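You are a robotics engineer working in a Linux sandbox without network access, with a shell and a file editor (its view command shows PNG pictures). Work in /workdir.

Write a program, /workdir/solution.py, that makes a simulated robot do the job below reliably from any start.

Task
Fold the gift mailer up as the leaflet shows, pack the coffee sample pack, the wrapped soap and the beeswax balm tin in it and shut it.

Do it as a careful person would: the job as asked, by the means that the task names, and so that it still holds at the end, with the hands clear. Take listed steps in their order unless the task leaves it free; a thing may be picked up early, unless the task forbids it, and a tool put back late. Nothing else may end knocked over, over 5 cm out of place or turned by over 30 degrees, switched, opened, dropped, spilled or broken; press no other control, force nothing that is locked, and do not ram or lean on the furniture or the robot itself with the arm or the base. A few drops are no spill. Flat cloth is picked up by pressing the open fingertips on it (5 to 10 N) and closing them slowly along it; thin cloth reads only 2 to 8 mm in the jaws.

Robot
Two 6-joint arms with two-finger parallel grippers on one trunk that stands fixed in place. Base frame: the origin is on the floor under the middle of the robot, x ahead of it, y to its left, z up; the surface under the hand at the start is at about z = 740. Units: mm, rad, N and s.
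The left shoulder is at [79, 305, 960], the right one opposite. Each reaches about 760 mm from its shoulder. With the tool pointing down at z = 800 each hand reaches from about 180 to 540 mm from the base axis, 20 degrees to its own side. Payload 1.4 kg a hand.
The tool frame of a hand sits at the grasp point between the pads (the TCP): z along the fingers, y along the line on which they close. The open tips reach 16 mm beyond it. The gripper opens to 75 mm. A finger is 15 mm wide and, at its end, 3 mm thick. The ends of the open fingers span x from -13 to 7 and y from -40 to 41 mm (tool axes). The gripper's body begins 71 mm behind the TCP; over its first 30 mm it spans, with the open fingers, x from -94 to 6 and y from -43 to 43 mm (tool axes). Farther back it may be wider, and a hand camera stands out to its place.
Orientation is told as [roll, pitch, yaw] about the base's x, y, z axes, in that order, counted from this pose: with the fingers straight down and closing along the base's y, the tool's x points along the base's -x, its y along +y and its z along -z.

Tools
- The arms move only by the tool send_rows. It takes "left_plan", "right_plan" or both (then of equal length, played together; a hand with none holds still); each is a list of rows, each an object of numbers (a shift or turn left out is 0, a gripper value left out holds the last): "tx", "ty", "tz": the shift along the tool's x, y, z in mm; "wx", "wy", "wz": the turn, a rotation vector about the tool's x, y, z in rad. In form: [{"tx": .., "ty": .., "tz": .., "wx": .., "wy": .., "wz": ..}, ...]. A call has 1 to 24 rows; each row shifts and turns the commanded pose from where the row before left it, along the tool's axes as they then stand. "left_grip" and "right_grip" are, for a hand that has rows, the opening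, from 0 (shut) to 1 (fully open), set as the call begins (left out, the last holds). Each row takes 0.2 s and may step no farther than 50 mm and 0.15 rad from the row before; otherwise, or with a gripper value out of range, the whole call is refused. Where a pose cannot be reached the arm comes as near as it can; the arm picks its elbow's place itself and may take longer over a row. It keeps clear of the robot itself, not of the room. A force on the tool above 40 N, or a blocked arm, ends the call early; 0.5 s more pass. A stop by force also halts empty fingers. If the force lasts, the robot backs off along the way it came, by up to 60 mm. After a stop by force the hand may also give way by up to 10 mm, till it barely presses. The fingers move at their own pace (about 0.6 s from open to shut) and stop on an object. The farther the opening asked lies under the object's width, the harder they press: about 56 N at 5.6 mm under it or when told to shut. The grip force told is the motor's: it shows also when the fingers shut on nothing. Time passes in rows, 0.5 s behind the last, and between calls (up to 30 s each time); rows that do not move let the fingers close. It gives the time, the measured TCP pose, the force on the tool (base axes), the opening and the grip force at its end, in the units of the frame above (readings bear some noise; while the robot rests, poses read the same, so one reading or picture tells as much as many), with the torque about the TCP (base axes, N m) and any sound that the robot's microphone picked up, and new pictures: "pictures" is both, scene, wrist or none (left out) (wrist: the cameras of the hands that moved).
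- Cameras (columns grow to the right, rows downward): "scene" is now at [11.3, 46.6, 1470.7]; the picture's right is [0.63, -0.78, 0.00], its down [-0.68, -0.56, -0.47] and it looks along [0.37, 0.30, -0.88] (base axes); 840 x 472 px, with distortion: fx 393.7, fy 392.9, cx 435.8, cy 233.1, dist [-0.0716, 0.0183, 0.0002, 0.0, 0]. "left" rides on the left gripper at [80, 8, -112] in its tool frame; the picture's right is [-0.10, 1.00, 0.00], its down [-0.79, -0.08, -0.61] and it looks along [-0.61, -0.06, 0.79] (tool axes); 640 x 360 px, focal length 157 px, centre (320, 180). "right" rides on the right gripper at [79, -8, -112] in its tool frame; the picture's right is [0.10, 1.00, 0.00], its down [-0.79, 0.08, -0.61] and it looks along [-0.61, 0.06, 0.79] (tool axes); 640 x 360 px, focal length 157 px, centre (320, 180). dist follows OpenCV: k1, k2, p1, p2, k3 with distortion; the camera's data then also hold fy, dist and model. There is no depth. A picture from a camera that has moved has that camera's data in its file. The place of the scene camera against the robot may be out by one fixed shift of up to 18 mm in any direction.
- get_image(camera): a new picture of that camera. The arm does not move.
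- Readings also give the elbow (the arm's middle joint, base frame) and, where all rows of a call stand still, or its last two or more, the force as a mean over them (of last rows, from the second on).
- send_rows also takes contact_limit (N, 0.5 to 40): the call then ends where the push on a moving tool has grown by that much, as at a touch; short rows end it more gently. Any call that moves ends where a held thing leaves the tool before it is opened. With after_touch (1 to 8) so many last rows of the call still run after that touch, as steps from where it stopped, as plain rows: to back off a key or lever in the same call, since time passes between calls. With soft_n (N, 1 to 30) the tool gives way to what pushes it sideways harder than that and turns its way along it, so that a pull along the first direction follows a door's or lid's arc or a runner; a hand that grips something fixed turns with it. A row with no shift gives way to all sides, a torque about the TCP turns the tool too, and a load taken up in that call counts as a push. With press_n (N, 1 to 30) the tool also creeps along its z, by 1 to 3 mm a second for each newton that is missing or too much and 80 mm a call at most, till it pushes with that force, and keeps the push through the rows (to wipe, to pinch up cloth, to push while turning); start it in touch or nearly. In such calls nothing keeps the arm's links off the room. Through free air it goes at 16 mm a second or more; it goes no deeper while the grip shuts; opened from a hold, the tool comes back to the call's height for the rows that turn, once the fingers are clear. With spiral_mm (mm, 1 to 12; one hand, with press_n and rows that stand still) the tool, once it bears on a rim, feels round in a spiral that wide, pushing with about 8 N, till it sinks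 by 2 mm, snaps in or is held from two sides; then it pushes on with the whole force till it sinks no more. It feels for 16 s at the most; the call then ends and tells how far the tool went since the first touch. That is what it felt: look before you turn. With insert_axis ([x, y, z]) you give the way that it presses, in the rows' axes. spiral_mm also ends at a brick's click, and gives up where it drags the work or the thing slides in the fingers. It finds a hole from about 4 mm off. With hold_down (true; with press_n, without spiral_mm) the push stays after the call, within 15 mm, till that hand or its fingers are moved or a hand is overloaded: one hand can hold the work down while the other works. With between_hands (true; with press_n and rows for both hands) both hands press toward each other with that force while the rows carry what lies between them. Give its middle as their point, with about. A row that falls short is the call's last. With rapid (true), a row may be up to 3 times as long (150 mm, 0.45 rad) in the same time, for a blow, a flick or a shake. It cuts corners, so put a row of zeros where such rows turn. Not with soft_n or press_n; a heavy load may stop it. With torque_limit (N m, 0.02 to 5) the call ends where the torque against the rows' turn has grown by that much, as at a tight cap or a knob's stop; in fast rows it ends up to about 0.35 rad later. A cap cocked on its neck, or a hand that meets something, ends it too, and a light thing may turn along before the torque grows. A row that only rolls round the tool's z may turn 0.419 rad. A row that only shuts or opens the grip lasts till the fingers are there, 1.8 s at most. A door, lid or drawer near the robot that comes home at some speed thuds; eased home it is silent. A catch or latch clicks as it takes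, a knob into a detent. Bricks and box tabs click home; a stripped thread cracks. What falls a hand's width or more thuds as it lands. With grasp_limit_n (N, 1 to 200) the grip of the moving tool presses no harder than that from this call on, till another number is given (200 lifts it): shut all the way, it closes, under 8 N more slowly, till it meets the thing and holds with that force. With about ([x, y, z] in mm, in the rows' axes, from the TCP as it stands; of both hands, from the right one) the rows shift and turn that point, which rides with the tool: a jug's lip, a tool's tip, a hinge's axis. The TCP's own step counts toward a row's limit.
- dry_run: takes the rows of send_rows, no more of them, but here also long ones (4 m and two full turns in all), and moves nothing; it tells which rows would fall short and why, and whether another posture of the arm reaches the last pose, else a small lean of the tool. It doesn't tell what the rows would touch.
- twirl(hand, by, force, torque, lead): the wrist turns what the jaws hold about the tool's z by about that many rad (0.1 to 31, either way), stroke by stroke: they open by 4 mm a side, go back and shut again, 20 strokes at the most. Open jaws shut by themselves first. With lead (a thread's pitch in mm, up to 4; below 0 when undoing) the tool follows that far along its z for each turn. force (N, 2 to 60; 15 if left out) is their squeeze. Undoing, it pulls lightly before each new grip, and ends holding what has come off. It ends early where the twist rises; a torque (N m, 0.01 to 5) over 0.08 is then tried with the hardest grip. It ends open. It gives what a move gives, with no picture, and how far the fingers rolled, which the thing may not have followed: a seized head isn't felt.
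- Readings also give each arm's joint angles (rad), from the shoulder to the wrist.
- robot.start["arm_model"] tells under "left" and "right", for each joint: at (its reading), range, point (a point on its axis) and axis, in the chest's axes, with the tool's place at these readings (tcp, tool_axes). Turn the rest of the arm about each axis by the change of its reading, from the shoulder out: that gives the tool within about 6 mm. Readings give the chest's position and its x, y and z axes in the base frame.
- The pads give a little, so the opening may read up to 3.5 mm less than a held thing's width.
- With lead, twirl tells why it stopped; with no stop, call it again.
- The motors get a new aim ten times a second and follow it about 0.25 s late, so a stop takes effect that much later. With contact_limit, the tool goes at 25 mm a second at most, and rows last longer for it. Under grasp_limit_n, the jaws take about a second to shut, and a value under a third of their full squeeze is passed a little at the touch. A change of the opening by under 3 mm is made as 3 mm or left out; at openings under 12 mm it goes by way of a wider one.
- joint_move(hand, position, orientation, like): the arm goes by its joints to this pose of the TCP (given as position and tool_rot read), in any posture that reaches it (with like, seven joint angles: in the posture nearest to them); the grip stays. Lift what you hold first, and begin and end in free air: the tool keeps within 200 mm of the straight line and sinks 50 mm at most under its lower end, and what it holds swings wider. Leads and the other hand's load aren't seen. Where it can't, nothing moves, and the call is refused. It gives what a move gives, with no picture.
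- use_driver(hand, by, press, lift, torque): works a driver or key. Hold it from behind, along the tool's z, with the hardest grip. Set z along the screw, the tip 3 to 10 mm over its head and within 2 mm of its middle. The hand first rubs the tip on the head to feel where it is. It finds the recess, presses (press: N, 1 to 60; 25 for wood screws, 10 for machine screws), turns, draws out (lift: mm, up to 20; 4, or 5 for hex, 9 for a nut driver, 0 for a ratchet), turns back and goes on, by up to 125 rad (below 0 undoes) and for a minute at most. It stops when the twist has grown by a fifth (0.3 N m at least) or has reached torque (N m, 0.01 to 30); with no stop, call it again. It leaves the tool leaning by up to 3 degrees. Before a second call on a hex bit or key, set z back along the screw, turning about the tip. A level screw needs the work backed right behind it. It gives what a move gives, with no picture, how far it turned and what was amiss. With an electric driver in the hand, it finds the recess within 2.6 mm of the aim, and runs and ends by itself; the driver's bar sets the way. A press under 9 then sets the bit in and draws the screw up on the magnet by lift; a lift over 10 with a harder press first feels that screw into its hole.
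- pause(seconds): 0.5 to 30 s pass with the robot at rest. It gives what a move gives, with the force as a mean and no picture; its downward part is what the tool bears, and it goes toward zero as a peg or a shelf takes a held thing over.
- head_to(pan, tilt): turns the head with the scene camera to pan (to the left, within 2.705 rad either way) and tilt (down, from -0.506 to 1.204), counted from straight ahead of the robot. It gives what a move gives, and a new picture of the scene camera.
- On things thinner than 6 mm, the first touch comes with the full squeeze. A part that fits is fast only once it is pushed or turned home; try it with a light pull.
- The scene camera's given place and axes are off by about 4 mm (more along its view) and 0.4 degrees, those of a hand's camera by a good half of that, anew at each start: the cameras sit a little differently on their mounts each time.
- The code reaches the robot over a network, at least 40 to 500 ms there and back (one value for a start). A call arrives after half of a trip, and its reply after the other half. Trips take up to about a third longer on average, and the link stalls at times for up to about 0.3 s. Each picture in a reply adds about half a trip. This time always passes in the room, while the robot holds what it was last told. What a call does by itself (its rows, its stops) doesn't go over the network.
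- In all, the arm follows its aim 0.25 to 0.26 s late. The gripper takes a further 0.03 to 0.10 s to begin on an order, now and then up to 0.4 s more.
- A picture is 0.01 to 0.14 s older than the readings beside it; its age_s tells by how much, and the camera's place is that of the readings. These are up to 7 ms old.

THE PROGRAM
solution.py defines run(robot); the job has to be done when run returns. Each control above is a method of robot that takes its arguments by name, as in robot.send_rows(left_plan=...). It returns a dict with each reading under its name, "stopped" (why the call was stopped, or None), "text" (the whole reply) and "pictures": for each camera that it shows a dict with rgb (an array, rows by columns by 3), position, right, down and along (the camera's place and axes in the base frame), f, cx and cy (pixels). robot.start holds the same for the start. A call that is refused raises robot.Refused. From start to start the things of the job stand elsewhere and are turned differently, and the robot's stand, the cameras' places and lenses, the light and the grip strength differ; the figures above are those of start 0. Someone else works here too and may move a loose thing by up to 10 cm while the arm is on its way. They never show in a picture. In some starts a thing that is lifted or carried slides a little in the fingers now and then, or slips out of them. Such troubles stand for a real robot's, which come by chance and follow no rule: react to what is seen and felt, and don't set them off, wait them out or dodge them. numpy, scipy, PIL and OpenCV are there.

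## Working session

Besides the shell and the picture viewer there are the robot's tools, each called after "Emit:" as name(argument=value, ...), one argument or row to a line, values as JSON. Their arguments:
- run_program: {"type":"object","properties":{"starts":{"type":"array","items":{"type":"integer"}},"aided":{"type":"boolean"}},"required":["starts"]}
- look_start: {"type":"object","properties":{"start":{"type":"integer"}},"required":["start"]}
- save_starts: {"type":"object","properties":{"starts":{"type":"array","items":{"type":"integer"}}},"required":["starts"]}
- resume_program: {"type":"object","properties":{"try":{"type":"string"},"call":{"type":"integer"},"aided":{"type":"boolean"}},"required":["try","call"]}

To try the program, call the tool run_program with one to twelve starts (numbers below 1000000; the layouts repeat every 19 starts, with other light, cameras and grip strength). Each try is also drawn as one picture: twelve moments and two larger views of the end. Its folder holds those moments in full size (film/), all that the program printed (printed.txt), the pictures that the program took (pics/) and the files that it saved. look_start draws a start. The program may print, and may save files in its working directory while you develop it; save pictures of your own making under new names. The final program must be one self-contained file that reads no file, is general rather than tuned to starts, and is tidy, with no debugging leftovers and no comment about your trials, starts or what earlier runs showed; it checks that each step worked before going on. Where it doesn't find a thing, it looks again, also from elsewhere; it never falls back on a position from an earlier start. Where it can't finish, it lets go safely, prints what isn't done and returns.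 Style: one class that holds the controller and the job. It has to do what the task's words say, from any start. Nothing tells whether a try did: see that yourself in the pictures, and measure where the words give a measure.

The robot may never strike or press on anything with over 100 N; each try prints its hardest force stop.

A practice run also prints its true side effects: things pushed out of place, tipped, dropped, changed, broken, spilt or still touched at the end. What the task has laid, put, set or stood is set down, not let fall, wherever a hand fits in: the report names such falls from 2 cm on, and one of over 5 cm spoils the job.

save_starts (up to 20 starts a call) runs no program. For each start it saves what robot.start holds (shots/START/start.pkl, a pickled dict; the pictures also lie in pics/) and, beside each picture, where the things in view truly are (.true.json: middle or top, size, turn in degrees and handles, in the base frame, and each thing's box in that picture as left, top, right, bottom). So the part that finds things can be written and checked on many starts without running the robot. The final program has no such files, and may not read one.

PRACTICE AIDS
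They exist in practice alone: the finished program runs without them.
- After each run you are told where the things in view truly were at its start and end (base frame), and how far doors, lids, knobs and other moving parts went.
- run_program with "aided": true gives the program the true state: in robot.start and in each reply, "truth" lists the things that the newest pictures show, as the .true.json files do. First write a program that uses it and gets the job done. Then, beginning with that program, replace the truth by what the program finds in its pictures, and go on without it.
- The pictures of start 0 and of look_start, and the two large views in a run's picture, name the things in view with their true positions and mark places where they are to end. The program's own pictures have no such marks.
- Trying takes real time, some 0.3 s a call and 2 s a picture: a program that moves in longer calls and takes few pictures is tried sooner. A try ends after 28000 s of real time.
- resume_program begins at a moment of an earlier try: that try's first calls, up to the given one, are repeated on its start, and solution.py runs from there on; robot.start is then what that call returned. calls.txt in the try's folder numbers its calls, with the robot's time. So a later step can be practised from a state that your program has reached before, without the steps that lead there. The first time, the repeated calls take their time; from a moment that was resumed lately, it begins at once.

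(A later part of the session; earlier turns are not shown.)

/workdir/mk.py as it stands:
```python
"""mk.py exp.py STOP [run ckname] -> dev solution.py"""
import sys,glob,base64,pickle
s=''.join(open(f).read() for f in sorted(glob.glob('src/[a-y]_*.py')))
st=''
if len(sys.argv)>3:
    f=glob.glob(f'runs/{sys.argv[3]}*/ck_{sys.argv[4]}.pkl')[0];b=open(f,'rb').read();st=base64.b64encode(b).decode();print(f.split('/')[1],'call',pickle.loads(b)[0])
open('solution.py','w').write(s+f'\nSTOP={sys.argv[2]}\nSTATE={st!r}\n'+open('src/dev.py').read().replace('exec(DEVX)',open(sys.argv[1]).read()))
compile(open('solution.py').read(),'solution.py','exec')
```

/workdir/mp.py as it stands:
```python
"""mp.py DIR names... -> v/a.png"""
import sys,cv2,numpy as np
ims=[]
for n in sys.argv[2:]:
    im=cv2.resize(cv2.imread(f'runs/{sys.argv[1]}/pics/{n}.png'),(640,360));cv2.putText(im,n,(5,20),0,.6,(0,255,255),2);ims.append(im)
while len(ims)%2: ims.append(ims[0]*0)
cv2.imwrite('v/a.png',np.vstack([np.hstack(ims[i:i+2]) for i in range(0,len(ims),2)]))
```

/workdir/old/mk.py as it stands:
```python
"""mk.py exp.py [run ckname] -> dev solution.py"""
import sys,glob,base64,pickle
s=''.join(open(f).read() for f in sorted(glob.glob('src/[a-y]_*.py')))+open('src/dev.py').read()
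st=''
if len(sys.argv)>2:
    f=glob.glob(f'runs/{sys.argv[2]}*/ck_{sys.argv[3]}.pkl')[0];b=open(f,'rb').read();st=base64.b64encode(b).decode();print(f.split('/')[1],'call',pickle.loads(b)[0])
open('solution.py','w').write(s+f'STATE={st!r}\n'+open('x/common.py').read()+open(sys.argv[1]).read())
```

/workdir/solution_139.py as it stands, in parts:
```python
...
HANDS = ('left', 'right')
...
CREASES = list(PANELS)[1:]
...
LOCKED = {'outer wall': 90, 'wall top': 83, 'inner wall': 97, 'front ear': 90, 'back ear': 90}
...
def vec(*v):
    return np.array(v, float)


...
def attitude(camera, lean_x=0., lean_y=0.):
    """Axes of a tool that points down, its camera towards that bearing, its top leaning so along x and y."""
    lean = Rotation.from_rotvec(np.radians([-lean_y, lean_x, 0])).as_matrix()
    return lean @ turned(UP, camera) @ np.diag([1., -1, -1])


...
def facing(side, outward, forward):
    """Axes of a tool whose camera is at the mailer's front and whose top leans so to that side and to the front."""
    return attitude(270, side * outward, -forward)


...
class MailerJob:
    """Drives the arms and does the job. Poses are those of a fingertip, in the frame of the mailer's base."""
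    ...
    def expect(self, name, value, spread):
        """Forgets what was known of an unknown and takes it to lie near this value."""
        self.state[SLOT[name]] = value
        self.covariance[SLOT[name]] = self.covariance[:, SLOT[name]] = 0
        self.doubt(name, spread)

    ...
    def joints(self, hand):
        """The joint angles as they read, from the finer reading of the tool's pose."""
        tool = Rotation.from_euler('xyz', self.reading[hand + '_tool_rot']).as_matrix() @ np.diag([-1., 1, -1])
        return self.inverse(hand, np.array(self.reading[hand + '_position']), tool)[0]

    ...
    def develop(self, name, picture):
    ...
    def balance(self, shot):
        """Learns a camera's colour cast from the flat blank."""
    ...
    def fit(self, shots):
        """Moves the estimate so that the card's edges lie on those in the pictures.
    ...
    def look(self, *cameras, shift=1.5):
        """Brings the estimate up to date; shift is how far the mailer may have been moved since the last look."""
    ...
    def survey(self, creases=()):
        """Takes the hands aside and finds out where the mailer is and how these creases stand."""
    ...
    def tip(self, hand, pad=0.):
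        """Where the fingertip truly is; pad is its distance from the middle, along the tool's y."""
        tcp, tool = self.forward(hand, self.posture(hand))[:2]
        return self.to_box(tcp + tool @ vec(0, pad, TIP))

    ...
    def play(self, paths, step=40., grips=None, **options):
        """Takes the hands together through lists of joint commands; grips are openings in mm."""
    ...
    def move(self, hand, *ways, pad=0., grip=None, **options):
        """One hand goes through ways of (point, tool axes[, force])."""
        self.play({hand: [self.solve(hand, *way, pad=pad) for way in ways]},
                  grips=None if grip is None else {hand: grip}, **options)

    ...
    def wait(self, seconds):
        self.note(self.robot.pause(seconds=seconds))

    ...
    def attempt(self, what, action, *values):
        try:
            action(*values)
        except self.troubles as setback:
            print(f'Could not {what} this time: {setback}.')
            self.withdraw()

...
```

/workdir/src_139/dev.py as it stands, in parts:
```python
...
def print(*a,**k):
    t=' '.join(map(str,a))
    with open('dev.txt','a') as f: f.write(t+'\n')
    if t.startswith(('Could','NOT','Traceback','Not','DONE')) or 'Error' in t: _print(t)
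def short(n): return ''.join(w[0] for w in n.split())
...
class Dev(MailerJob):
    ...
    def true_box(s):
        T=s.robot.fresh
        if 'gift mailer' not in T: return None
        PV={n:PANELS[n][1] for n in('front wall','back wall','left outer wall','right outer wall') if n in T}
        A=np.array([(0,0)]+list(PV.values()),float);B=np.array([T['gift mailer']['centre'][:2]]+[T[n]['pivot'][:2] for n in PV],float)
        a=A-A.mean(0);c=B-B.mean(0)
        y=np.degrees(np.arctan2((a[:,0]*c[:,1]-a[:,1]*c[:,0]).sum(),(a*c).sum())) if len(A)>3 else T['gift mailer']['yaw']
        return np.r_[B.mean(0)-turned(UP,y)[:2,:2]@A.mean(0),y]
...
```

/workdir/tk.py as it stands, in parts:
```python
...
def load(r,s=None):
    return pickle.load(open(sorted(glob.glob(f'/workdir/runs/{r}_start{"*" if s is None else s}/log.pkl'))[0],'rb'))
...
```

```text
truly, at the end (base frame, mm): gift mailer inside top [395.0, 98.0, 743.0], turned -86.0 degrees; gift mailer right wall top middle [398.0, 13.0, 795.0], turned to 83.4 degrees (shut 90.0, open 0.0); gift mailer right outer wall middle [398.0, 10.0, 768.0], turned to 89.5 degrees (shut 90.0, open 0.0); gift mailer right lid wing middle [398.0, 23.0, 773.0], turned to 94.6 degrees (shut 90.0, open 0.0); gift mailer right inner wall middle [398.0, 17.0, 770.0], turned to 95.8 degrees (shut 90.0, open 0.0); gift mailer lid middle [392.0, 98.0, 792.0], turned to 91.5 degrees (shut 90.0, open 0.0); gift mailer front wall middle [342.0, 94.0, 768.0], turned to 89.2 degrees (shut 90.0, open 0.0); gift mailer tuck flap middle [345.0, 94.0, 767.0], turned to 88.0 degrees (shut 90.0, open 0.0); goods board middle [404.0, -210.0, 744.0], turned -86.0 degrees; gift mailer back wall middle [440.0, 102.0, 768.0], turned to 91.3 degrees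 (shut 90.0, open 0.0); gift mailer left wall top middle [385.0, 183.0, 795.0], turned to 80.2 degrees (shut 90.0, open 0.0); gift mailer left inner wall middle [385.0, 179.0, 770.0], turned to 98.9 degrees (shut 90.0, open 0.0); gift mailer left outer wall middle [384.0, 186.0, 768.0], turned to 89.6 degrees (shut 90.0, open 0.0); checked napkin middle [477.0, 671.0, 765.0], its own corners [[446.0, 674.0, 741.0], [506.0, 598.0, 745.0], [552.0, 674.0, 779.0], [388.0, 703.0, 742.0]], 20% lying open; yellow t-shirt middle [487.0, -385.0, 773.0], its own corners (two of the hem, then the upper outer ends) [[490.0, -451.0, 741.0], [492.0, -395.0, 741.0], [585.0, -357.0, 741.0], [409.0, -443.0, 746.0]], the middle of its top edge [493.0, -303.0, 742.0], 20% lying open; mailer leaflet middle [725.0, 33.0, 873.0], turned -96.0 degrees
truly, parts that move: gift mailer back wall turns from 90 (shut) to 0 (open) degrees: -0 at the start, -0.1 to 138 on the way, 91.3 at the end; gift mailer lid turns from 90 (shut) to 0 (open) degrees: -0 at the start, -4.6 to 91.5 on the way, 91.5 at the end; gift mailer right back ear turns from 90 (shut) to 0 (open) degrees: 0 at the start, -4.9 to 137.2 on the way, 89.4 at the end; gift mailer right lid wing turns from 90 (shut) to 0 (open) degrees: 0 at the start, -1.1 to 162.8 on the way, 94.6 at the end; gift mailer right outer wall turns from 90 (shut) to 0 (open) degrees: -0 at the start, -0 to 90.5 on the way, 89.5 at the end; gift mailer left lid wing turns from 90 (shut) to 0 (open) degrees: 0 at the start, -0.6 to 158.6 on the way, 92.1 at the end; gift mailer left back ear turns from 90 (shut) to 0 (open) degrees: 0 at the start, -4.9 to 142.7 on the way, 89.4 at the end; gift mailer tuck flap turns from 90 (shut) to 0 (open) degrees: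 -0 at the start, -0 to 136.3 on the way, 88 at the end
The mailer is folded, packed and shut.

start 7827: the program ran to its end; ended at 1652 s after 907 calls; force stops 0; side effects: none; picture: runs/139_start7827/film.png
truly, at the start (base frame, mm): gift mailer middle [274.0, 232.0, 741.0], turned -5.0 degrees; coffee sample pack middle [279.0, -133.0, 756.0], turned 152.0 degrees; gift mailer inside top [275.0, 236.0, 743.0], turned -5.0 degrees; wrapped soap middle [319.0, -56.0, 756.0], turned 152.0 degrees; beeswax balm tin middle [353.0, 9.0, 756.0], turned 152.0 degrees; goods board middle [314.0, -66.0, 744.0], turned 152.0 degrees; gift mailer back wall middle [280.0, 307.0, 741.0], turned to -0.0 degrees (shut 90.0, open 0.0); gift mailer right outer wall middle [389.0, 222.0, 741.0], turned to -0.0 degrees (shut 90.0, open 0.0); gift mailer right back ear middle [386.0, 297.0, 741.0], turned to 0.0 degrees (shut 90.0, open 0.0); gift mailer front wall middle [268.0, 157.0, 741.0], turned to 0.0 degrees (shut 90.0, open 0.0); gift mailer right wall top middle [419.0, 220.0, 741.0], turned to -0.0 degrees (shut 90.0, open 0.0); gift mailer lid middle [286.0, 381.0, 741.0], turned to -0.0 degrees (shut 90.0, open 0.0); gift mailer right front ear middle [374.0, 149.0, 741.0], turned to -0.0 degrees (shut 90.0, open 0.0); gift mailer left back ear middle [175.0, 314.0, 741.0], turned to 0.0 degrees (shut 90.0, open 0.0); gift mailer right lid wing middle [382.0, 373.0, 741.0], turned to 0.0 degrees (shut 90.0, open 0.0); gift mailer left outer wall middle [160.0, 241.0, 741.0], turned to -0.0 degrees (shut 90.0, open 0.0)
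truly, at the end (base frame, mm): gift mailer left wall top middle [400.0, 293.0, 794.0], turned to 90.9 degrees (shut 90.0, open 0.0); goods board middle [331.0, -61.0, 744.0], turned 152.0 degrees; gift mailer left outer wall middle [400.0, 296.0, 768.0], turned to 89.5 degrees (shut 90.0, open 0.0); gift mailer left lid wing middle [401.0, 284.0, 773.0], turned to 91.4 degrees (shut 90.0, open 0.0); gift mailer left inner wall middle [400.0, 289.0, 769.0], turned to 88.3 degrees (shut 90.0, open 0.0); gift mailer right wall top middle [408.0, 122.0, 795.0], turned to 85.9 degrees (shut 90.0, open 0.0); gift mailer right outer wall middle [408.0, 119.0, 768.0], turned to 89.5 degrees (shut 90.0, open 0.0); gift mailer right inner wall middle [407.0, 126.0, 769.0], turned to 93.3 degrees (shut 90.0, open 0.0); gift mailer right lid wing middle [408.0, 131.0, 773.0], turned to 91.9 degrees (shut 90.0, open 0.0); gift mailer lid middle [404.0, 207.0, 792.0], turned to 91.5 degrees (shut 90.0, open 0.0); gift mailer front wall middle [354.0, 205.0, 768.0], turned to 89.2 degrees (shut 90.0, open 0.0); gift mailer back wall middle [452.0, 210.0, 768.0], turned to 91.3 degrees (shut 90.0, open 0.0); yellow t-shirt middle [487.0, -335.0, 773.0], its own corners (two of the hem, then the upper outer ends) [[490.0, -401.0, 741.0], [492.0, -345.0, 741.0], [585.0, -307.0, 741.0], [409.0, -392.0, 746.0]], the middle of its top edge [493.0, -253.0, 742.0], 20% lying open; checked napkin middle [477.0, 722.0, 765.0], its own corners [[446.0, 725.0, 741.0], [505.0, 649.0, 745.0], [552.0, 725.0, 779.0], [387.0, 754.0, 742.0]], 20% lying open; mailer leaflet middle [678.0, 235.0, 873.0], turned -111.0 degrees
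truly, parts that move: gift mailer back wall turns from 90 (shut) to 0 (open) degrees: -0 at the start, -0.9 to 136 on the way, 91.3 at the end; gift mailer right outer wall turns from 90 (shut) to 0 (open) degrees: -0 at the start, -0 to 90.5 on the way, 89.5 at the end; gift mailer right back ear turns from 90 (shut) to 0 (open) degrees: 0 at the start, -2.1 to 137.1 on the way, 89.4 at the end; gift mailer front wall turns from 90 (shut) to 0 (open) degrees: 0 at the start, -0.1 to 143.1 on the way, 89.2 at the end; gift mailer right wall top turns from 90 (shut) to 0 (open) degrees: -0 at the start, -0 to 99.2 on the way, 85.9 at the end; gift mailer lid turns from 90 (shut) to 0 (open) degrees: -0 at the start, -1 to 91.5 on the way, 91.5 at the end; gift mailer right front ear turns from 90 (shut) to 0 (open) degrees: -0 at the start, -14.1 to 159.4 on the way, 89.4 at the end; gift mailer left back ear turns from 90 (shut) to 0 (open) degrees: 0 at the start, -1.3 to 141.7 on the way, 89.4 at the end
The mailer is folded, packed and shut.
```

```bash
cd /workdir; ls runs/139_start7785/pics/*.png | xargs -n1 basename | sed 's/.png//;s/_scene/s/;s/_left/l/;s/_right/r/' | paste -s -d' '; cat endm.py; grep -n "def roll_side" -B1 -A75 src/g_fold.py
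```

```text
000l 000r 000s 002s 003s 006s 008l 009r 017s 019l 020r 028s 030l 031r 039s 041l 057l 060s 061l 062r 064l 081l 083s 084l 085r 087l 092r 116l 146s 147l 148r 152l 166s 168l 172r 175r 197r 200r 223s 224l 225r 227r 232l 235l 256l 259l 281s 282l 283r 285r 291l 294l 315s 316l 317r 319r 330l 339l 348l 403s 404l 405r 408l 420s 422r 432l 485s 486l 487r 489r 498l 506l 558s 559l 560r 563l 574s 576r 586l 639s 640l 641r 644l 654s 656r 665l 672l 723s 724l 725r 728l 738s 740r 749l 799s 800l 801r
import sys, glob, json, numpy as np
from PIL import Image, ImageDraw
run = sys.argv[1]
starts = sys.argv[2:]
tiles = []
for s in starts:
    files = sorted(glob.glob(f'runs/{run}_start{s}/pics/*_scene.png'), key=lambda f: int(f.split('/')[-1].split('_')[0]))
    row = []
    for f in (files[-4 - 5 * (int(s) % 19 in (0, 18))], files[-1]):
        c = json.load(open(f[:-3] + 'json'))
        y = {0: 233, 18: 204}.get(int(s) % 19, 92)
        d = np.array([405, y - 30, 780]) - c['position']
        z = d @ c['along']
        u, v = c['cx'] + c['f'] * (d @ c['right']) / z, c['cy'] + c['f'] * (d @ c['down']) / z
        im = Image.open(f).convert('RGB').crop((int(u - 90), int(v - 65), int(u + 90), int(v + 55))).resize((360, 240), Image.LANCZOS)
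        ImageDraw.Draw(im).text((3, 3), s + ' ' + f.split('/')[-1], fill='yellow')
        row.append(im)
    tiles += row
W = 4
out = Image.new('RGB', (360 * W, 240 * ((len(tiles) + W - 1) // W)))
for i, t in enumerate(tiles):
    out.paste(t, (360 * (i % W), 240 * (i // W)))
out.save('v/ends.png')
178-
179:    def roll_side(self, side):
180-        """Rolls a side flap over the ears and locks it, going on from how it stands, while the other hand holds the lid."""
181-        hand = hands(side)[0]
182-        wall, curl = self[f'{hand} outer wall'], self[f'{hand} wall top'] + self[f'{hand} inner wall']
183-
184-        def way(wall, curl, radius, outward, forward, push, pull=0.):
185-            outer, top, inner, normal = (vec(side * cos(a), 0, sin(a))
186-                                         for a in (wall, wall + .7 * curl, wall + curl, wall + curl + 90))
187-            return (vec(side * 88.2, -16, CARD / 2) + 53.2 * outer + 6.7 * top + radius * inner - 2 * normal,
188-                    facing(side, outward, forward), push * normal + pull * inner)
189-
190-        self.rolling = {hand}
191-        holder = self.take_lid(side)
192-        if self['front wall'] < 84:
193-            self.square_front_wall(side)
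194-        if curl < 70:
195-            self.get_under(side, holder)
196-            self.move(hand, way(20, 10, 36, 45, 15, .7), way(50, 16, 38, 42, 18, 1), way(75, 20, 38, 35, 28, 1.2),
197-                      way(90, 30, 36, 32, 34, 1.8), pad=3 * side, step=15)
198-            self.move(hand, way(90, 55, 35, 28, 38, 2.5), pad=28 * side, grip=50, step=10)
199-            self.move(hand, way(90, 75, 35, 26, 40, 2.8), way(90, 92, 35, 22, 40, 2.8, .5), pad=28 * side, step=10)
200-        elif wall < 82 or curl < 160:
201-            point, tool, _ = way(wall - 6, 80, 30, 22 + .7 * (90 - wall), 30, 0)
202-            self.move(hand, (point + (side * 50, -40, 100), tool), (point + (side * 20, -10, 40), tool), pad=28 * side, grip=50)
203-            self.look(hand, shift=5)
204-            self.steer(hand, point, tool, pad=28 * side, step=15, within=3)
205-            self.move(hand, way((wall + 90) / 2, 85, 33, 22 + .35 * (90 - wall), 36, .3, 1), way(90, 92, 35, 22, 40, 1.5, 1.5),
206-                      pad=28 * side, step=10)
207-        else:
208-            self.move(hand, (vec(side * 130, -80, 180), facing(side, 10, 30)), (vec(side * 90, -35, 85), facing(side, 0, 38)),
209-                      grip=26)
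210-            self.look(hand, shift=5)
211-            self.steer(hand, vec(side * 85.5, -16, 62), facing(side, 0, 38), step=15)
212-        if wall < 82 or curl < 160:
213-            for opening, x, y, z, outward, push in ((46, 94, -4, 38, 10, 2.5), (39, 92, 2, 28, 3, 2), (28, 91, 6, 22, 0, 1.2)):
214-                self.steer(hand, vec(side * x, y, z), facing(side, outward, 38), vec(-side, 0, -push),
215-                           pad=-side * opening / 2, grip=opening, step=8, within=4, most=2, tries=2)
216-        self.lock(side)
217-        self.drop_lid(side)
218-
219-    def get_under(self, side, holder):
220-        """Lifts the mailer by its lid, slips a finger under a side flap and sets the mailer down again."""
221-        (hand, other), (spot, grasp, load) = hands(side), holder
222-
223-        def way(x, z, outward):
224-            return vec(side * x, 0, z), facing(side, outward, 15)
225-
226-        self.move(hand, way(235, 170, 30), way(232, 70, 40), pad=3 * side, grip=0, grasp_limit_n=200)
227-        self.look(hand, shift=5)
228-        self.steer(hand, *way(222, 8, 50), pad=3 * side, step=25)
229-        self.steer(other, spot + 32 * UP, grasp, step=10, within=3)
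230-        self.move(hand, way(186, 8, 50), way(186, 25, 48), pad=3 * side, step=15)
231-        self.move(other, (spot, grasp), (spot, grasp, load / 2), holder, step=10)
232-        self.expect(f'{hand} outer wall', 11, 6)
233-        self.look(hand, shift=4)
234-
235-    def lock(self, side):
236-        """Forks the double wall lightly and strokes it down till its tab clicks home."""
237-        hand = hands(side)[0]
238-        point, tool = vec(side * 85.5, 8, 24), facing(side, 0, 38)
239-        for opening in (9.2, 8.9, 8.6, 9.):
240-            self.steer(hand, point, tool, -.7 * UP, step=8, within=3)
241-            self.grip(hand, opening)
242-            with contextlib.suppress(Setback):                  # the fingertips may slip down to the wall's foot
243-                self.move(hand, (point - 10 * UP, tool, (0, 3, -14)), step=8)
244-            self.wait(1.5)
245-            self.move(hand, (self.tip(hand), tool), step=12)
246-            if hand in self.locked:
247-                for crease, angle in LOCKED.items():
248-                    self.expect(f'{hand} {crease}', angle, 2)
249-                break
250-            if self.reading[hand + '_grip_force'] < 1.5 and abs(self.tip(hand)[0]) > 91:
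251-                break
252-            self.grip(hand, 14)
253-        self.grip(hand, 24)
254-        self.move(hand, (self.tip(hand) - 110 * tool[:, 2], tool), (vec(side * 150, -60, 200), facing(side, 10, 30)), step=25)
```

```bash
cd /workdir; python mp.py 139_start7785 315_scene 316_left 330_left 348_left 403_scene 404_left 486_left 559_left
```

```text
(no output)
```

View /workdir/v/a.png

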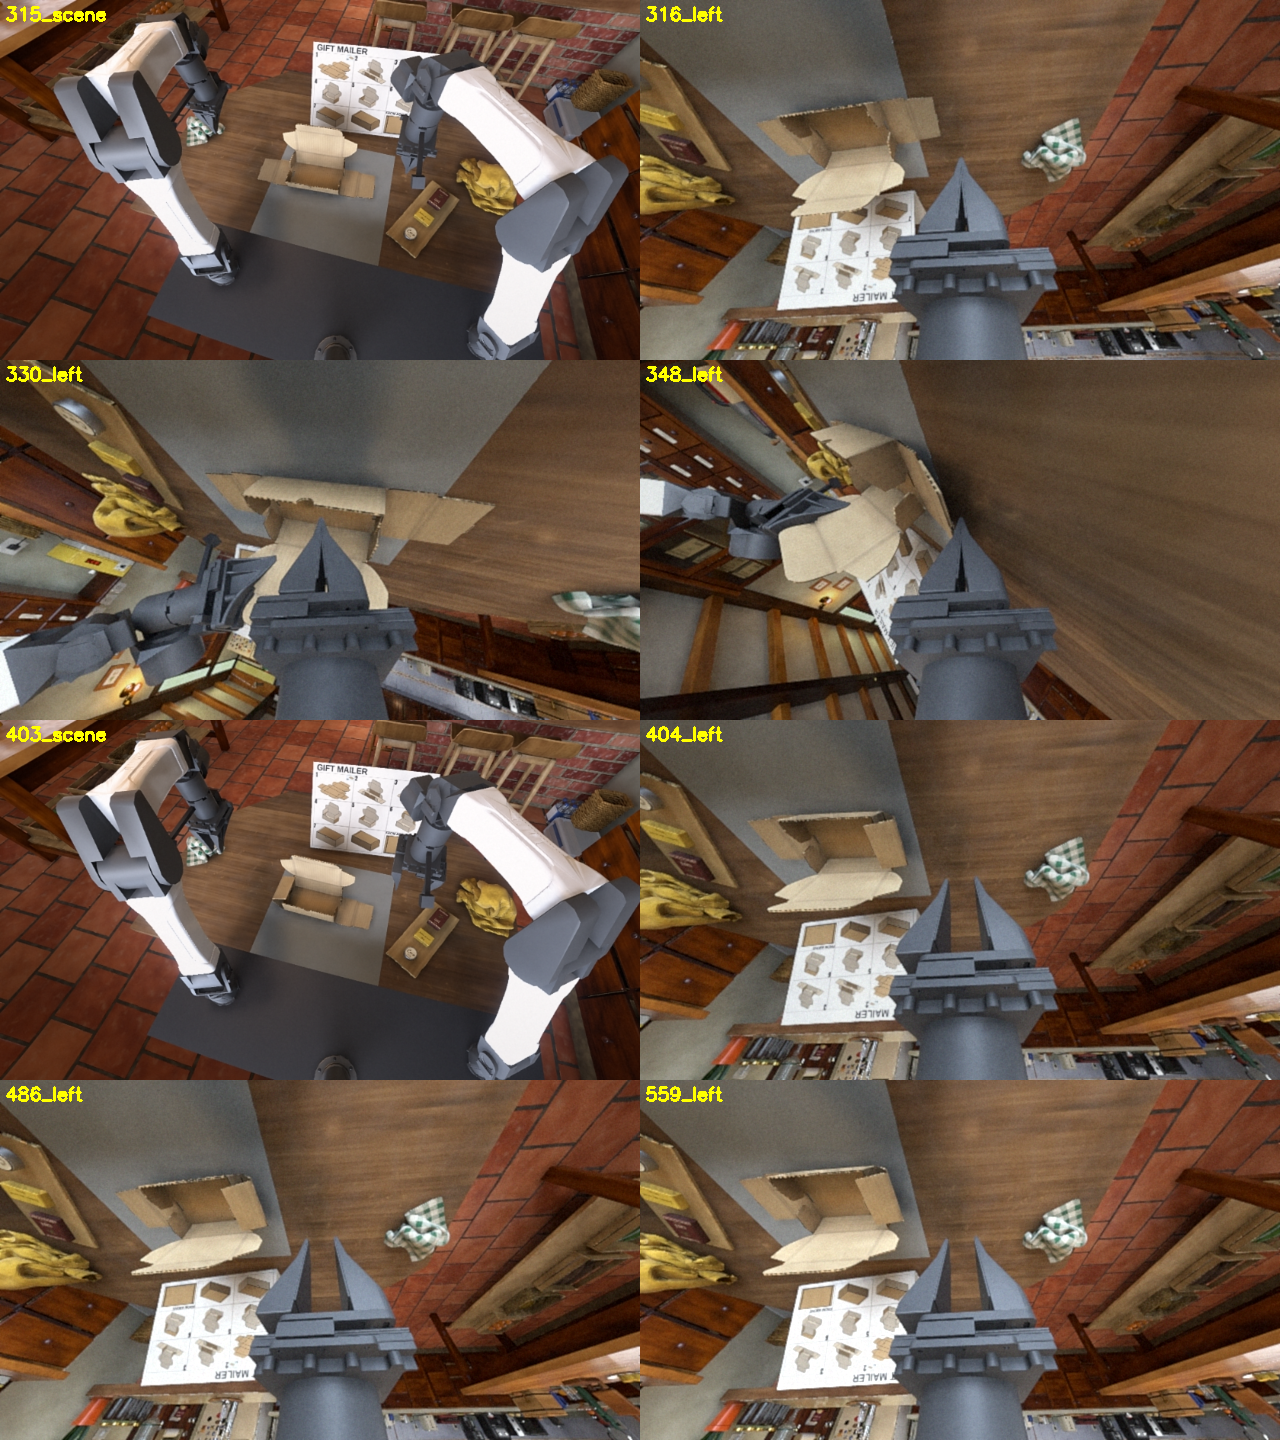

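```bash
cd /workdir; python - <<'E'
import cv2,numpy as np
D='runs/139_start7785/pics/'
T=[]
for n,(x,y,w) in {'282_left':(110,80,200),'316_left':(110,80,200),'330_left':(230,100,200),'348_left':(160,55,200),'404_left':(110,70,200),'432_left':(190,70,260),'422_right':(190,60,260),'498_left':(200,80,260),'800_left':(110,70,200)}.items():
    im=cv2.imread(D+n+'.png')[y:y+int(w*.72),x:x+w];im=cv2.resize(im,(480,346),interpolation=cv2.INTER_CUBIC);cv2.putText(im,n,(5,20),0,.6,(0,255,255),2);T.append(im)
cv2.imwrite('v/a.png',np.vstack([np.hstack(T[i:i+3]) for i in(0,3,6)]))
E
sed -n '/def fold_ears/,/def roll_side/p' src/g_fold.py; grep -n get_image runs/139_start7785/calls.txt | cut -d: -f2 | awk '$1>255&&$1<470{printf "%s:%s ",$1,$2}'
```

```text
    def fold_ears(self, side):
        """Sweeps the two ears of a side inwards, low down, so that their walls keep their set."""
        hand, other = hands(side)
        holder = vec(-30 * side, -3, CARD), facing(-side, 12, 27)

        def way(angle, gap, outward, forward, push=0., radius=33., height=0.):
            point, inward = self.on_panel(ear, side * (85 + radius), end * 65, gap, {wall: self[wall], ear: angle})
            return vec(*point[:2], max(point[2], 14) + height), facing(side, outward, forward), push * inward

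        def sweep(leans):
            self.doubt(wall, 3)
            self.look(hand)
            self.steer(hand, *way(0, 29 - 5 * end, *leans[0], 0, 26), step=25, within=3, tries=2)
            self.look(hand)
            self.expect(ear, 88, 8)
            knots = (0, 20, 0, 25), (3, 10, .3, 25), (30, 7, .9, 27), (90, 4, 1.1, 32), (120, 4, 1.2, 33), (151, 5, 1.2, 33)
            self.follow(hand, way, [(*knot[:2], *lean, *knot[2:]) for knot, lean in zip(knots, leans)], boost=1.5)
            self.wait(5)
            self.move(hand, way(120, 5, *leans[4], .8), way(90, 6, *leans[3]), way(60, 14, *leans[2]), step=25)

        self.hold(other, *holder)
        end, wall, ear = -1, 'front wall', f'{hand} front ear'
        if self[ear] < SET:
            self.move(hand, way(0, 60, 30, 7, height=170), way(0, 30, 48, 7, height=80), grip=0)
            sweep(((48, 8), (48, 8), (48, 12), (42, 15), (42, 14), (44, 12)))
            self.move(hand, way(40, 12, 45, 15, 0, 60), step=25)
        else:
            self.move(hand, way(0, 0, 30, 7, 0, 90, 170), way(0, 0, 48, 7, 0, 85, 60), grip=0)
        end, wall, ear = 1, 'back wall', f'{hand} back ear'
        if self[ear] < SET:
            self.move(hand, way(0, -10, 48, 8, 0, 75, 5), way(0, 26, 48, 5, 0, 70), step=30)
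            sweep(((48, 5), (48, 5), (48, 12), (42, 30), (40, 34), (40, 36)))
        self.move(hand, way(40, 14, 45, 20, 0, 60), way(40, 14, 45, 20, 0, 80, 80), way(40, 14, 30, 20, 0, 130, 165), step=25)
        self.unhold(other, *holder)

    def lid_grip(self, side, angle, tilt=None, back=0.):
        """Where the hand that is free pinches the lid, standing at that angle, while this side is worked on."""
        height, lean = (110, 55) if side > 0 else (92, 64)
        tool = turned(X, (tilt or angle) - 90) @ attitude(0, -side * lean)
        return arc(-60 * side, 1, angle, height) - back * tool[:, 2], tool

    def take_lid(self, side):
        """Pinches the lid, stands it upright and presses the mailer down by it. Tells the pose that holds it so."""
        hand = hands(side)[1]
        self.move(hand, self.lid_grip(side, 80, 97, 110), grip=60, grasp_limit_n=200)
        self.look(hand)
        angle = self['back wall'] + self['lid'] / 2
        self.move(hand, self.lid_grip(side, angle, 97, 100), self.lid_grip(side, angle + 3, 92, 50), step=30)
        self.steer(hand, *self.lid_grip(side, angle + 5, 90), step=20)
        self.move(hand, self.lid_grip(side, 90), grip=0, step=8)
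        self.wait(.5)
        if not 1 < self.reading[hand + '_opening'] < 6:
            raise Setback('the lid is not in the fingers')
        self.expect('back wall', 89, 3)
        self.expect('lid', 3, 3)
        holder = *self.lid_grip(side, 92), -6 * UP
        self.steer(hand, *holder, step=8, within=3)
        return holder

    def drop_lid(self, side):
        hand = hands(side)[1]
        self.move(hand, self.lid_grip(side, 92))
        self.grip(hand, 60)
        self.move(hand, self.lid_grip(side, 90, 96, 100))
        self.expect('back wall', 85, 6)
        self.doubt('lid', 4)

    def square_front_wall(self, side):
        """Pushes the front wall upright, or its ears would stand too high for a side wall to close over them."""
        hand, tool = hands(side)[0], facing(side, 20, 20)

        def way(angle, gap, push=0., height=0.):
            return arc(30 * side, -1, angle, 38) + (0, -gap, height), tool, push * Y

        start = self['front wall']
        self.move(hand, way(start, 45, 0, 140), way(start, 20, 0, 45), grip=0)
        self.look(hand, shift=5)
        self.steer(hand, *way(start, 16), step=20, within=3)
        self.steer(hand, *way(95, 7, 1.8), step=8, most=1, tries=2)
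        self.wait(5)
        self.move(hand, way(start, 14), way(start, 25, 0, 70), step=20)
        self.expect('front wall', 85, 4)

    def roll_side(self, side):
256:377.7 259:379.6 279:406.6 280:406.7 281:406.8 283:419.9 293:431.6 302:446.9 310:457.0 362:530.2 363:530.3 364:530.6 367:557.6 378:576.1 380:580.1 390:591.6 441:666.2 442:666.3 443:666.4 445:689.9 454:700.4 461:713.8 
```

View /workdir/v/a.png

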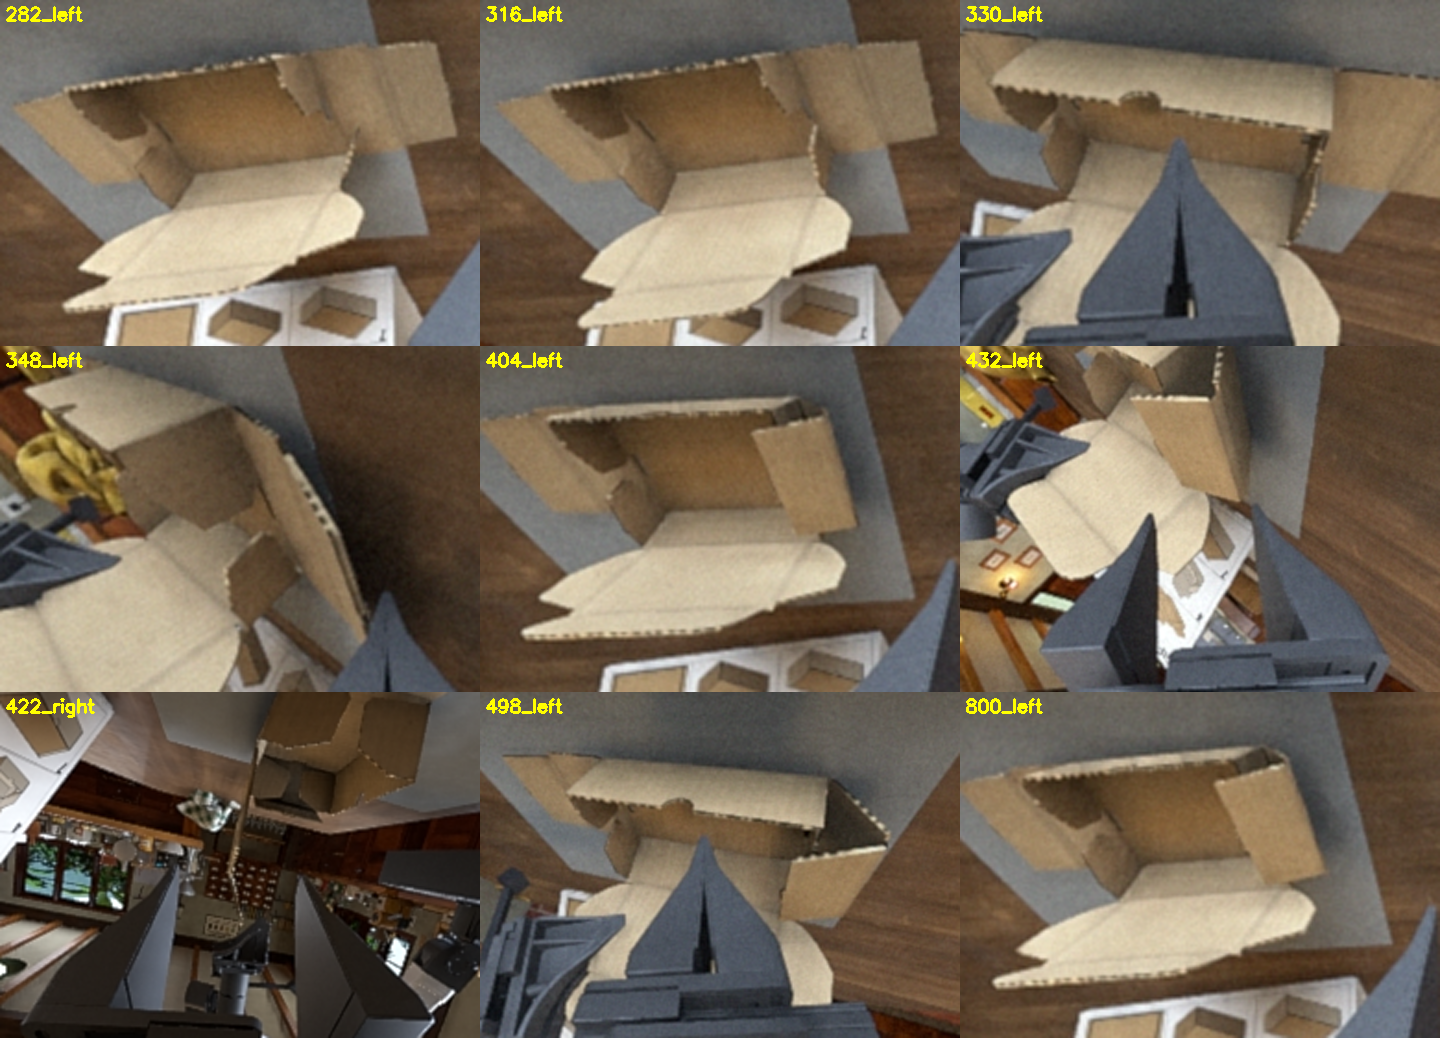

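Emit:
save_starts(
  starts=[7785],
)

```text
shots/7785: start.pkl, pics/000_scene.true.json, pics/000_right.true.json, pics/000_left.true.json
```

```bash
cd /workdir; cat > y/mkck2.py <<'E'
import glob,pickle,os,sys,numpy as np
exec(''.join(open(f).read() for f in sorted(glob.glob('src/[a-y]_*.py'))))
S,N=sys.argv[1:3]
class R: Refused=KeyError; start=pickle.load(open(f'shots/{S}/start.pkl','rb'))
j=MailerJob(R)
j.expect('box',tuple(map(float,sys.argv[3:6])),(3,3,1))
shots=[j.develop(n,R.start['pictures'][n]) for n in('scene','left','right')]
print(j.fit(shots))
for s in shots: j.balance(s)
print(j.cast);j.roomy=True;j.done=9
st={k:v for k,v in j.__dict__.items() if k not in('robot','reading','panel_map','troubles')}
os.makedirs(f'runs/made_{S}',exist_ok=True);pickle.dump((int(N),st),open(f'runs/made_{S}/ck_{N}.pkl','wb'))
E
python y/mkck2.py 7785 364 331 241 -49
cat > y/rollx.py <<'E'
W=('front wall','back wall','lid','left front ear','left back ear','left outer wall','left wall top','left inner wall','left lid wing')
def _play(s,paths,*a,**k):
    try: MailerJob.play(s,paths,*a,**k)
    finally:
      if s.peek and 'left' in paths:
        s.robot.get_image(camera='scene');T=dict(s.robot.fresh);b=s.true_box();s.robot.get_image(camera='left');T.update(s.robot.fresh)
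        print('  peek',s.robot.n,f"l {s.tip('left').round()} {s.reading['left_opening']} r {s.tip('right').round()}",b.round(1) if b is not None else '',f"tilt {T['gift mailer']['tilt']}" if 'gift mailer' in T and T['gift mailer']['tilt'] else '',*[f"{short(n)}={T[n]['now']:.0f}" for n in W if n in T])
Dev.play=_play
def main(j):
    j.aim={h:j.joints(h) for h in HANDS}
    j.robot.get_image(camera='scene');b=j.true_box()
    for c in HANDS: j.robot.get_image(camera=c)
    T=j.robot.truth;j.expect('box',b,(5,5,2))
    for c in CREASES: j.expect(c,T[c]['now'] if c in T else 88*('ear' in c),1)
    print('init',b,{short(c):T[c]['now'] for c in CREASES if c in T})
    j.survey(['lid'])
    for h,s in ('left',-1),('right',1):
        for p,t in ((s*150,-60,190),facing(s,20,22)),((s*200,0,170),attitude(90-90*s,s*42)):
            j.move(h,(vec(*p),t),grip=0);j.wait(1);j.look(h)
    j.survey(['lid'])
    for _ in range(TRIES):
        j.peek=True
        j.attempt('roll',j.roll_side,-1)
        j.peek=False
        j.survey([f'left {c}' for c in LOCKED]);print('DONE',j.locked)
        if j.locked: break
    raise SystemExit(1)
TRIES=1
E
cat y/base.py y/rollx.py > y/run.py; python mk.py y/run.py 99 made_7785 364
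```

```text
(np.float64(108.62807421513334), np.float64(0.9818905081308146))
{'scene': array([4.9407535 , 0.00876204, 0.0288402 ], dtype=float32), 'left': array([ 5.019952  , -0.05082204,  0.02648104], dtype=float32), 'right': array([ 5.09513   , -0.07904901, -0.01561426], dtype=float32)}
made_7785 call 364
```

Emit:
resume_program(
  try="139_start7785",
  call=364,
  aided=true,
)

```text
start 7785: the program crashed; ended at 689 s after 157 calls; force stops 2, the hardest at 41 N; side effects: none; picture: runs/141_start7785/film.png
truly, at the start (base frame, mm): gift mailer middle [331.0, 241.0, 741.0], turned -49.0 degrees; coffee sample pack middle [441.0, -227.0, 756.0], turned -120.0 degrees; gift mailer inside top [334.0, 244.0, 743.0], turned -49.0 degrees; wrapped soap middle [365.0, -183.0, 756.0], turned -120.0 degrees; beeswax balm tin middle [302.0, -147.0, 756.0], turned -120.0 degrees; gift mailer front wall middle [274.0, 193.0, 741.0], turned to 0.0 degrees (shut 90.0, open 0.0); gift mailer back wall middle [388.0, 291.0, 741.0], turned to -0.0 degrees (shut 90.0, open 0.0); gift mailer right outer wall middle [405.0, 154.0, 741.0], turned to -0.0 degrees (shut 90.0, open 0.0); gift mailer right front ear middle [343.0, 113.0, 741.0], turned to -0.0 degrees (shut 90.0, open 0.0); gift mailer right back ear middle [456.0, 209.0, 741.0], turned to 0.0 degrees (shut 90.0, open 0.0); gift mailer right wall top middle [425.0, 131.0, 741.0], turned to -0.0 degrees (shut 90.0, open 0.0); gift mailer left outer wall middle [256.0, 329.0, 741.0], turned to -0.0 degrees (shut 90.0, open 0.0); gift mailer left front ear middle [206.0, 274.0, 741.0], turned to -0.0 degrees (shut 90.0, open 0.0); gift mailer right inner wall middle [444.0, 109.0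, 741.0], turned to 0.0 degrees (shut 90.0, open 0.0); gift mailer left back ear middle [318.0, 370.0, 741.0], turned to 0.0 degrees (shut 90.0, open 0.0); gift mailer lid middle [444.0, 339.0, 741.0], turned to -0.0 degrees (shut 90.0, open 0.0)
truly, at the end (base frame, mm): gift mailer middle [389.0, 188.0, 741.0], turned -94.0 degrees; coffee sample pack middle [441.0, -227.0, 756.0], turned -120.0 degrees; gift mailer inside top [393.0, 188.0, 743.0], turned -94.0 degrees; wrapped soap middle [365.0, -183.0, 756.0], turned -120.0 degrees; beeswax balm tin middle [302.0, -147.0, 756.0], turned -120.0 degrees; gift mailer left lid wing middle [451.0, 281.0, 841.0], turned to -1.1 degrees (shut 90.0, open 0.0); gift mailer right lid wing middle [438.0, 89.0, 841.0], turned to -0.1 degrees (shut 90.0, open 0.0); gift mailer left wall top middle [397.0, 309.0, 787.0], turned to 29.6 degrees (shut 90.0, open 0.0); gift mailer left inner wall middle [395.0, 285.0, 799.0], turned to 78.5 degrees (shut 90.0, open 0.0); gift mailer right inner wall middle [377.0, 15.0, 742.0], turned to 0.0 degrees (shut 90.0, open 0.0); gift mailer tuck flap middle [432.0, 186.0, 909.0], turned to 24.8 degrees (shut 90.0, open 0.0); gift mailer left outer wall middle [395.0, 293.0, 763.0], turned to 52.6 degrees (shut 90.0, open 0.0); gift mailer left front ear middle [363.0, 276.0, 769.0], turned to 88.2 degrees (shut 90.0, open 0.0); goods board middle [375.0, -189.0, 744.0], turned -120.0 degrees; gift mailer right wall top middle [379.0, 44.0, 742.0], turned to 0.1 degrees (shut 90.0, open 0.0); gift mailer left back ear middle [427.0, 272.0, 770.0], turned to 86.8 degrees (shut 90.0, open 0.0)
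truly, parts that move: gift mailer front wall turns from 90 (shut) to 0 (open) degrees: 0 at the start, 0 to 143 on the way, 81.5 at the end; gift mailer back wall turns from 90 (shut) to 0 (open) degrees: -0 at the start, -0 to 140.1 on the way, 79.7 at the end; gift mailer right outer wall turns from 90 (shut) to 0 (open) degrees: -0 at the start, -0 to 1.8 on the way, 0.6 at the end; gift mailer right front ear turns from 90 (shut) to 0 (open) degrees: -0 at the start, -13.7 to 157.1 on the way, 89.5 at the end; gift mailer right back ear turns from 90 (shut) to 0 (open) degrees: 0 at the start, -8.2 to 137.9 on the way, 80 at the end; gift mailer right wall top turns from 90 (shut) to 0 (open) degrees: -0 at the start, -0 to 0.1 on the way, 0.1 at the end; gift mailer left outer wall turns from 90 (shut) to 0 (open) degrees: -0 at the start, -0 to 92.1 on the way, 52.6 at the end; gift mailer left front ear turns from 90 (shut) to 0 (open) degrees: -0 at the start, -13.7 to 156.3 on the way, 88.2 at the end
DONE set()
```

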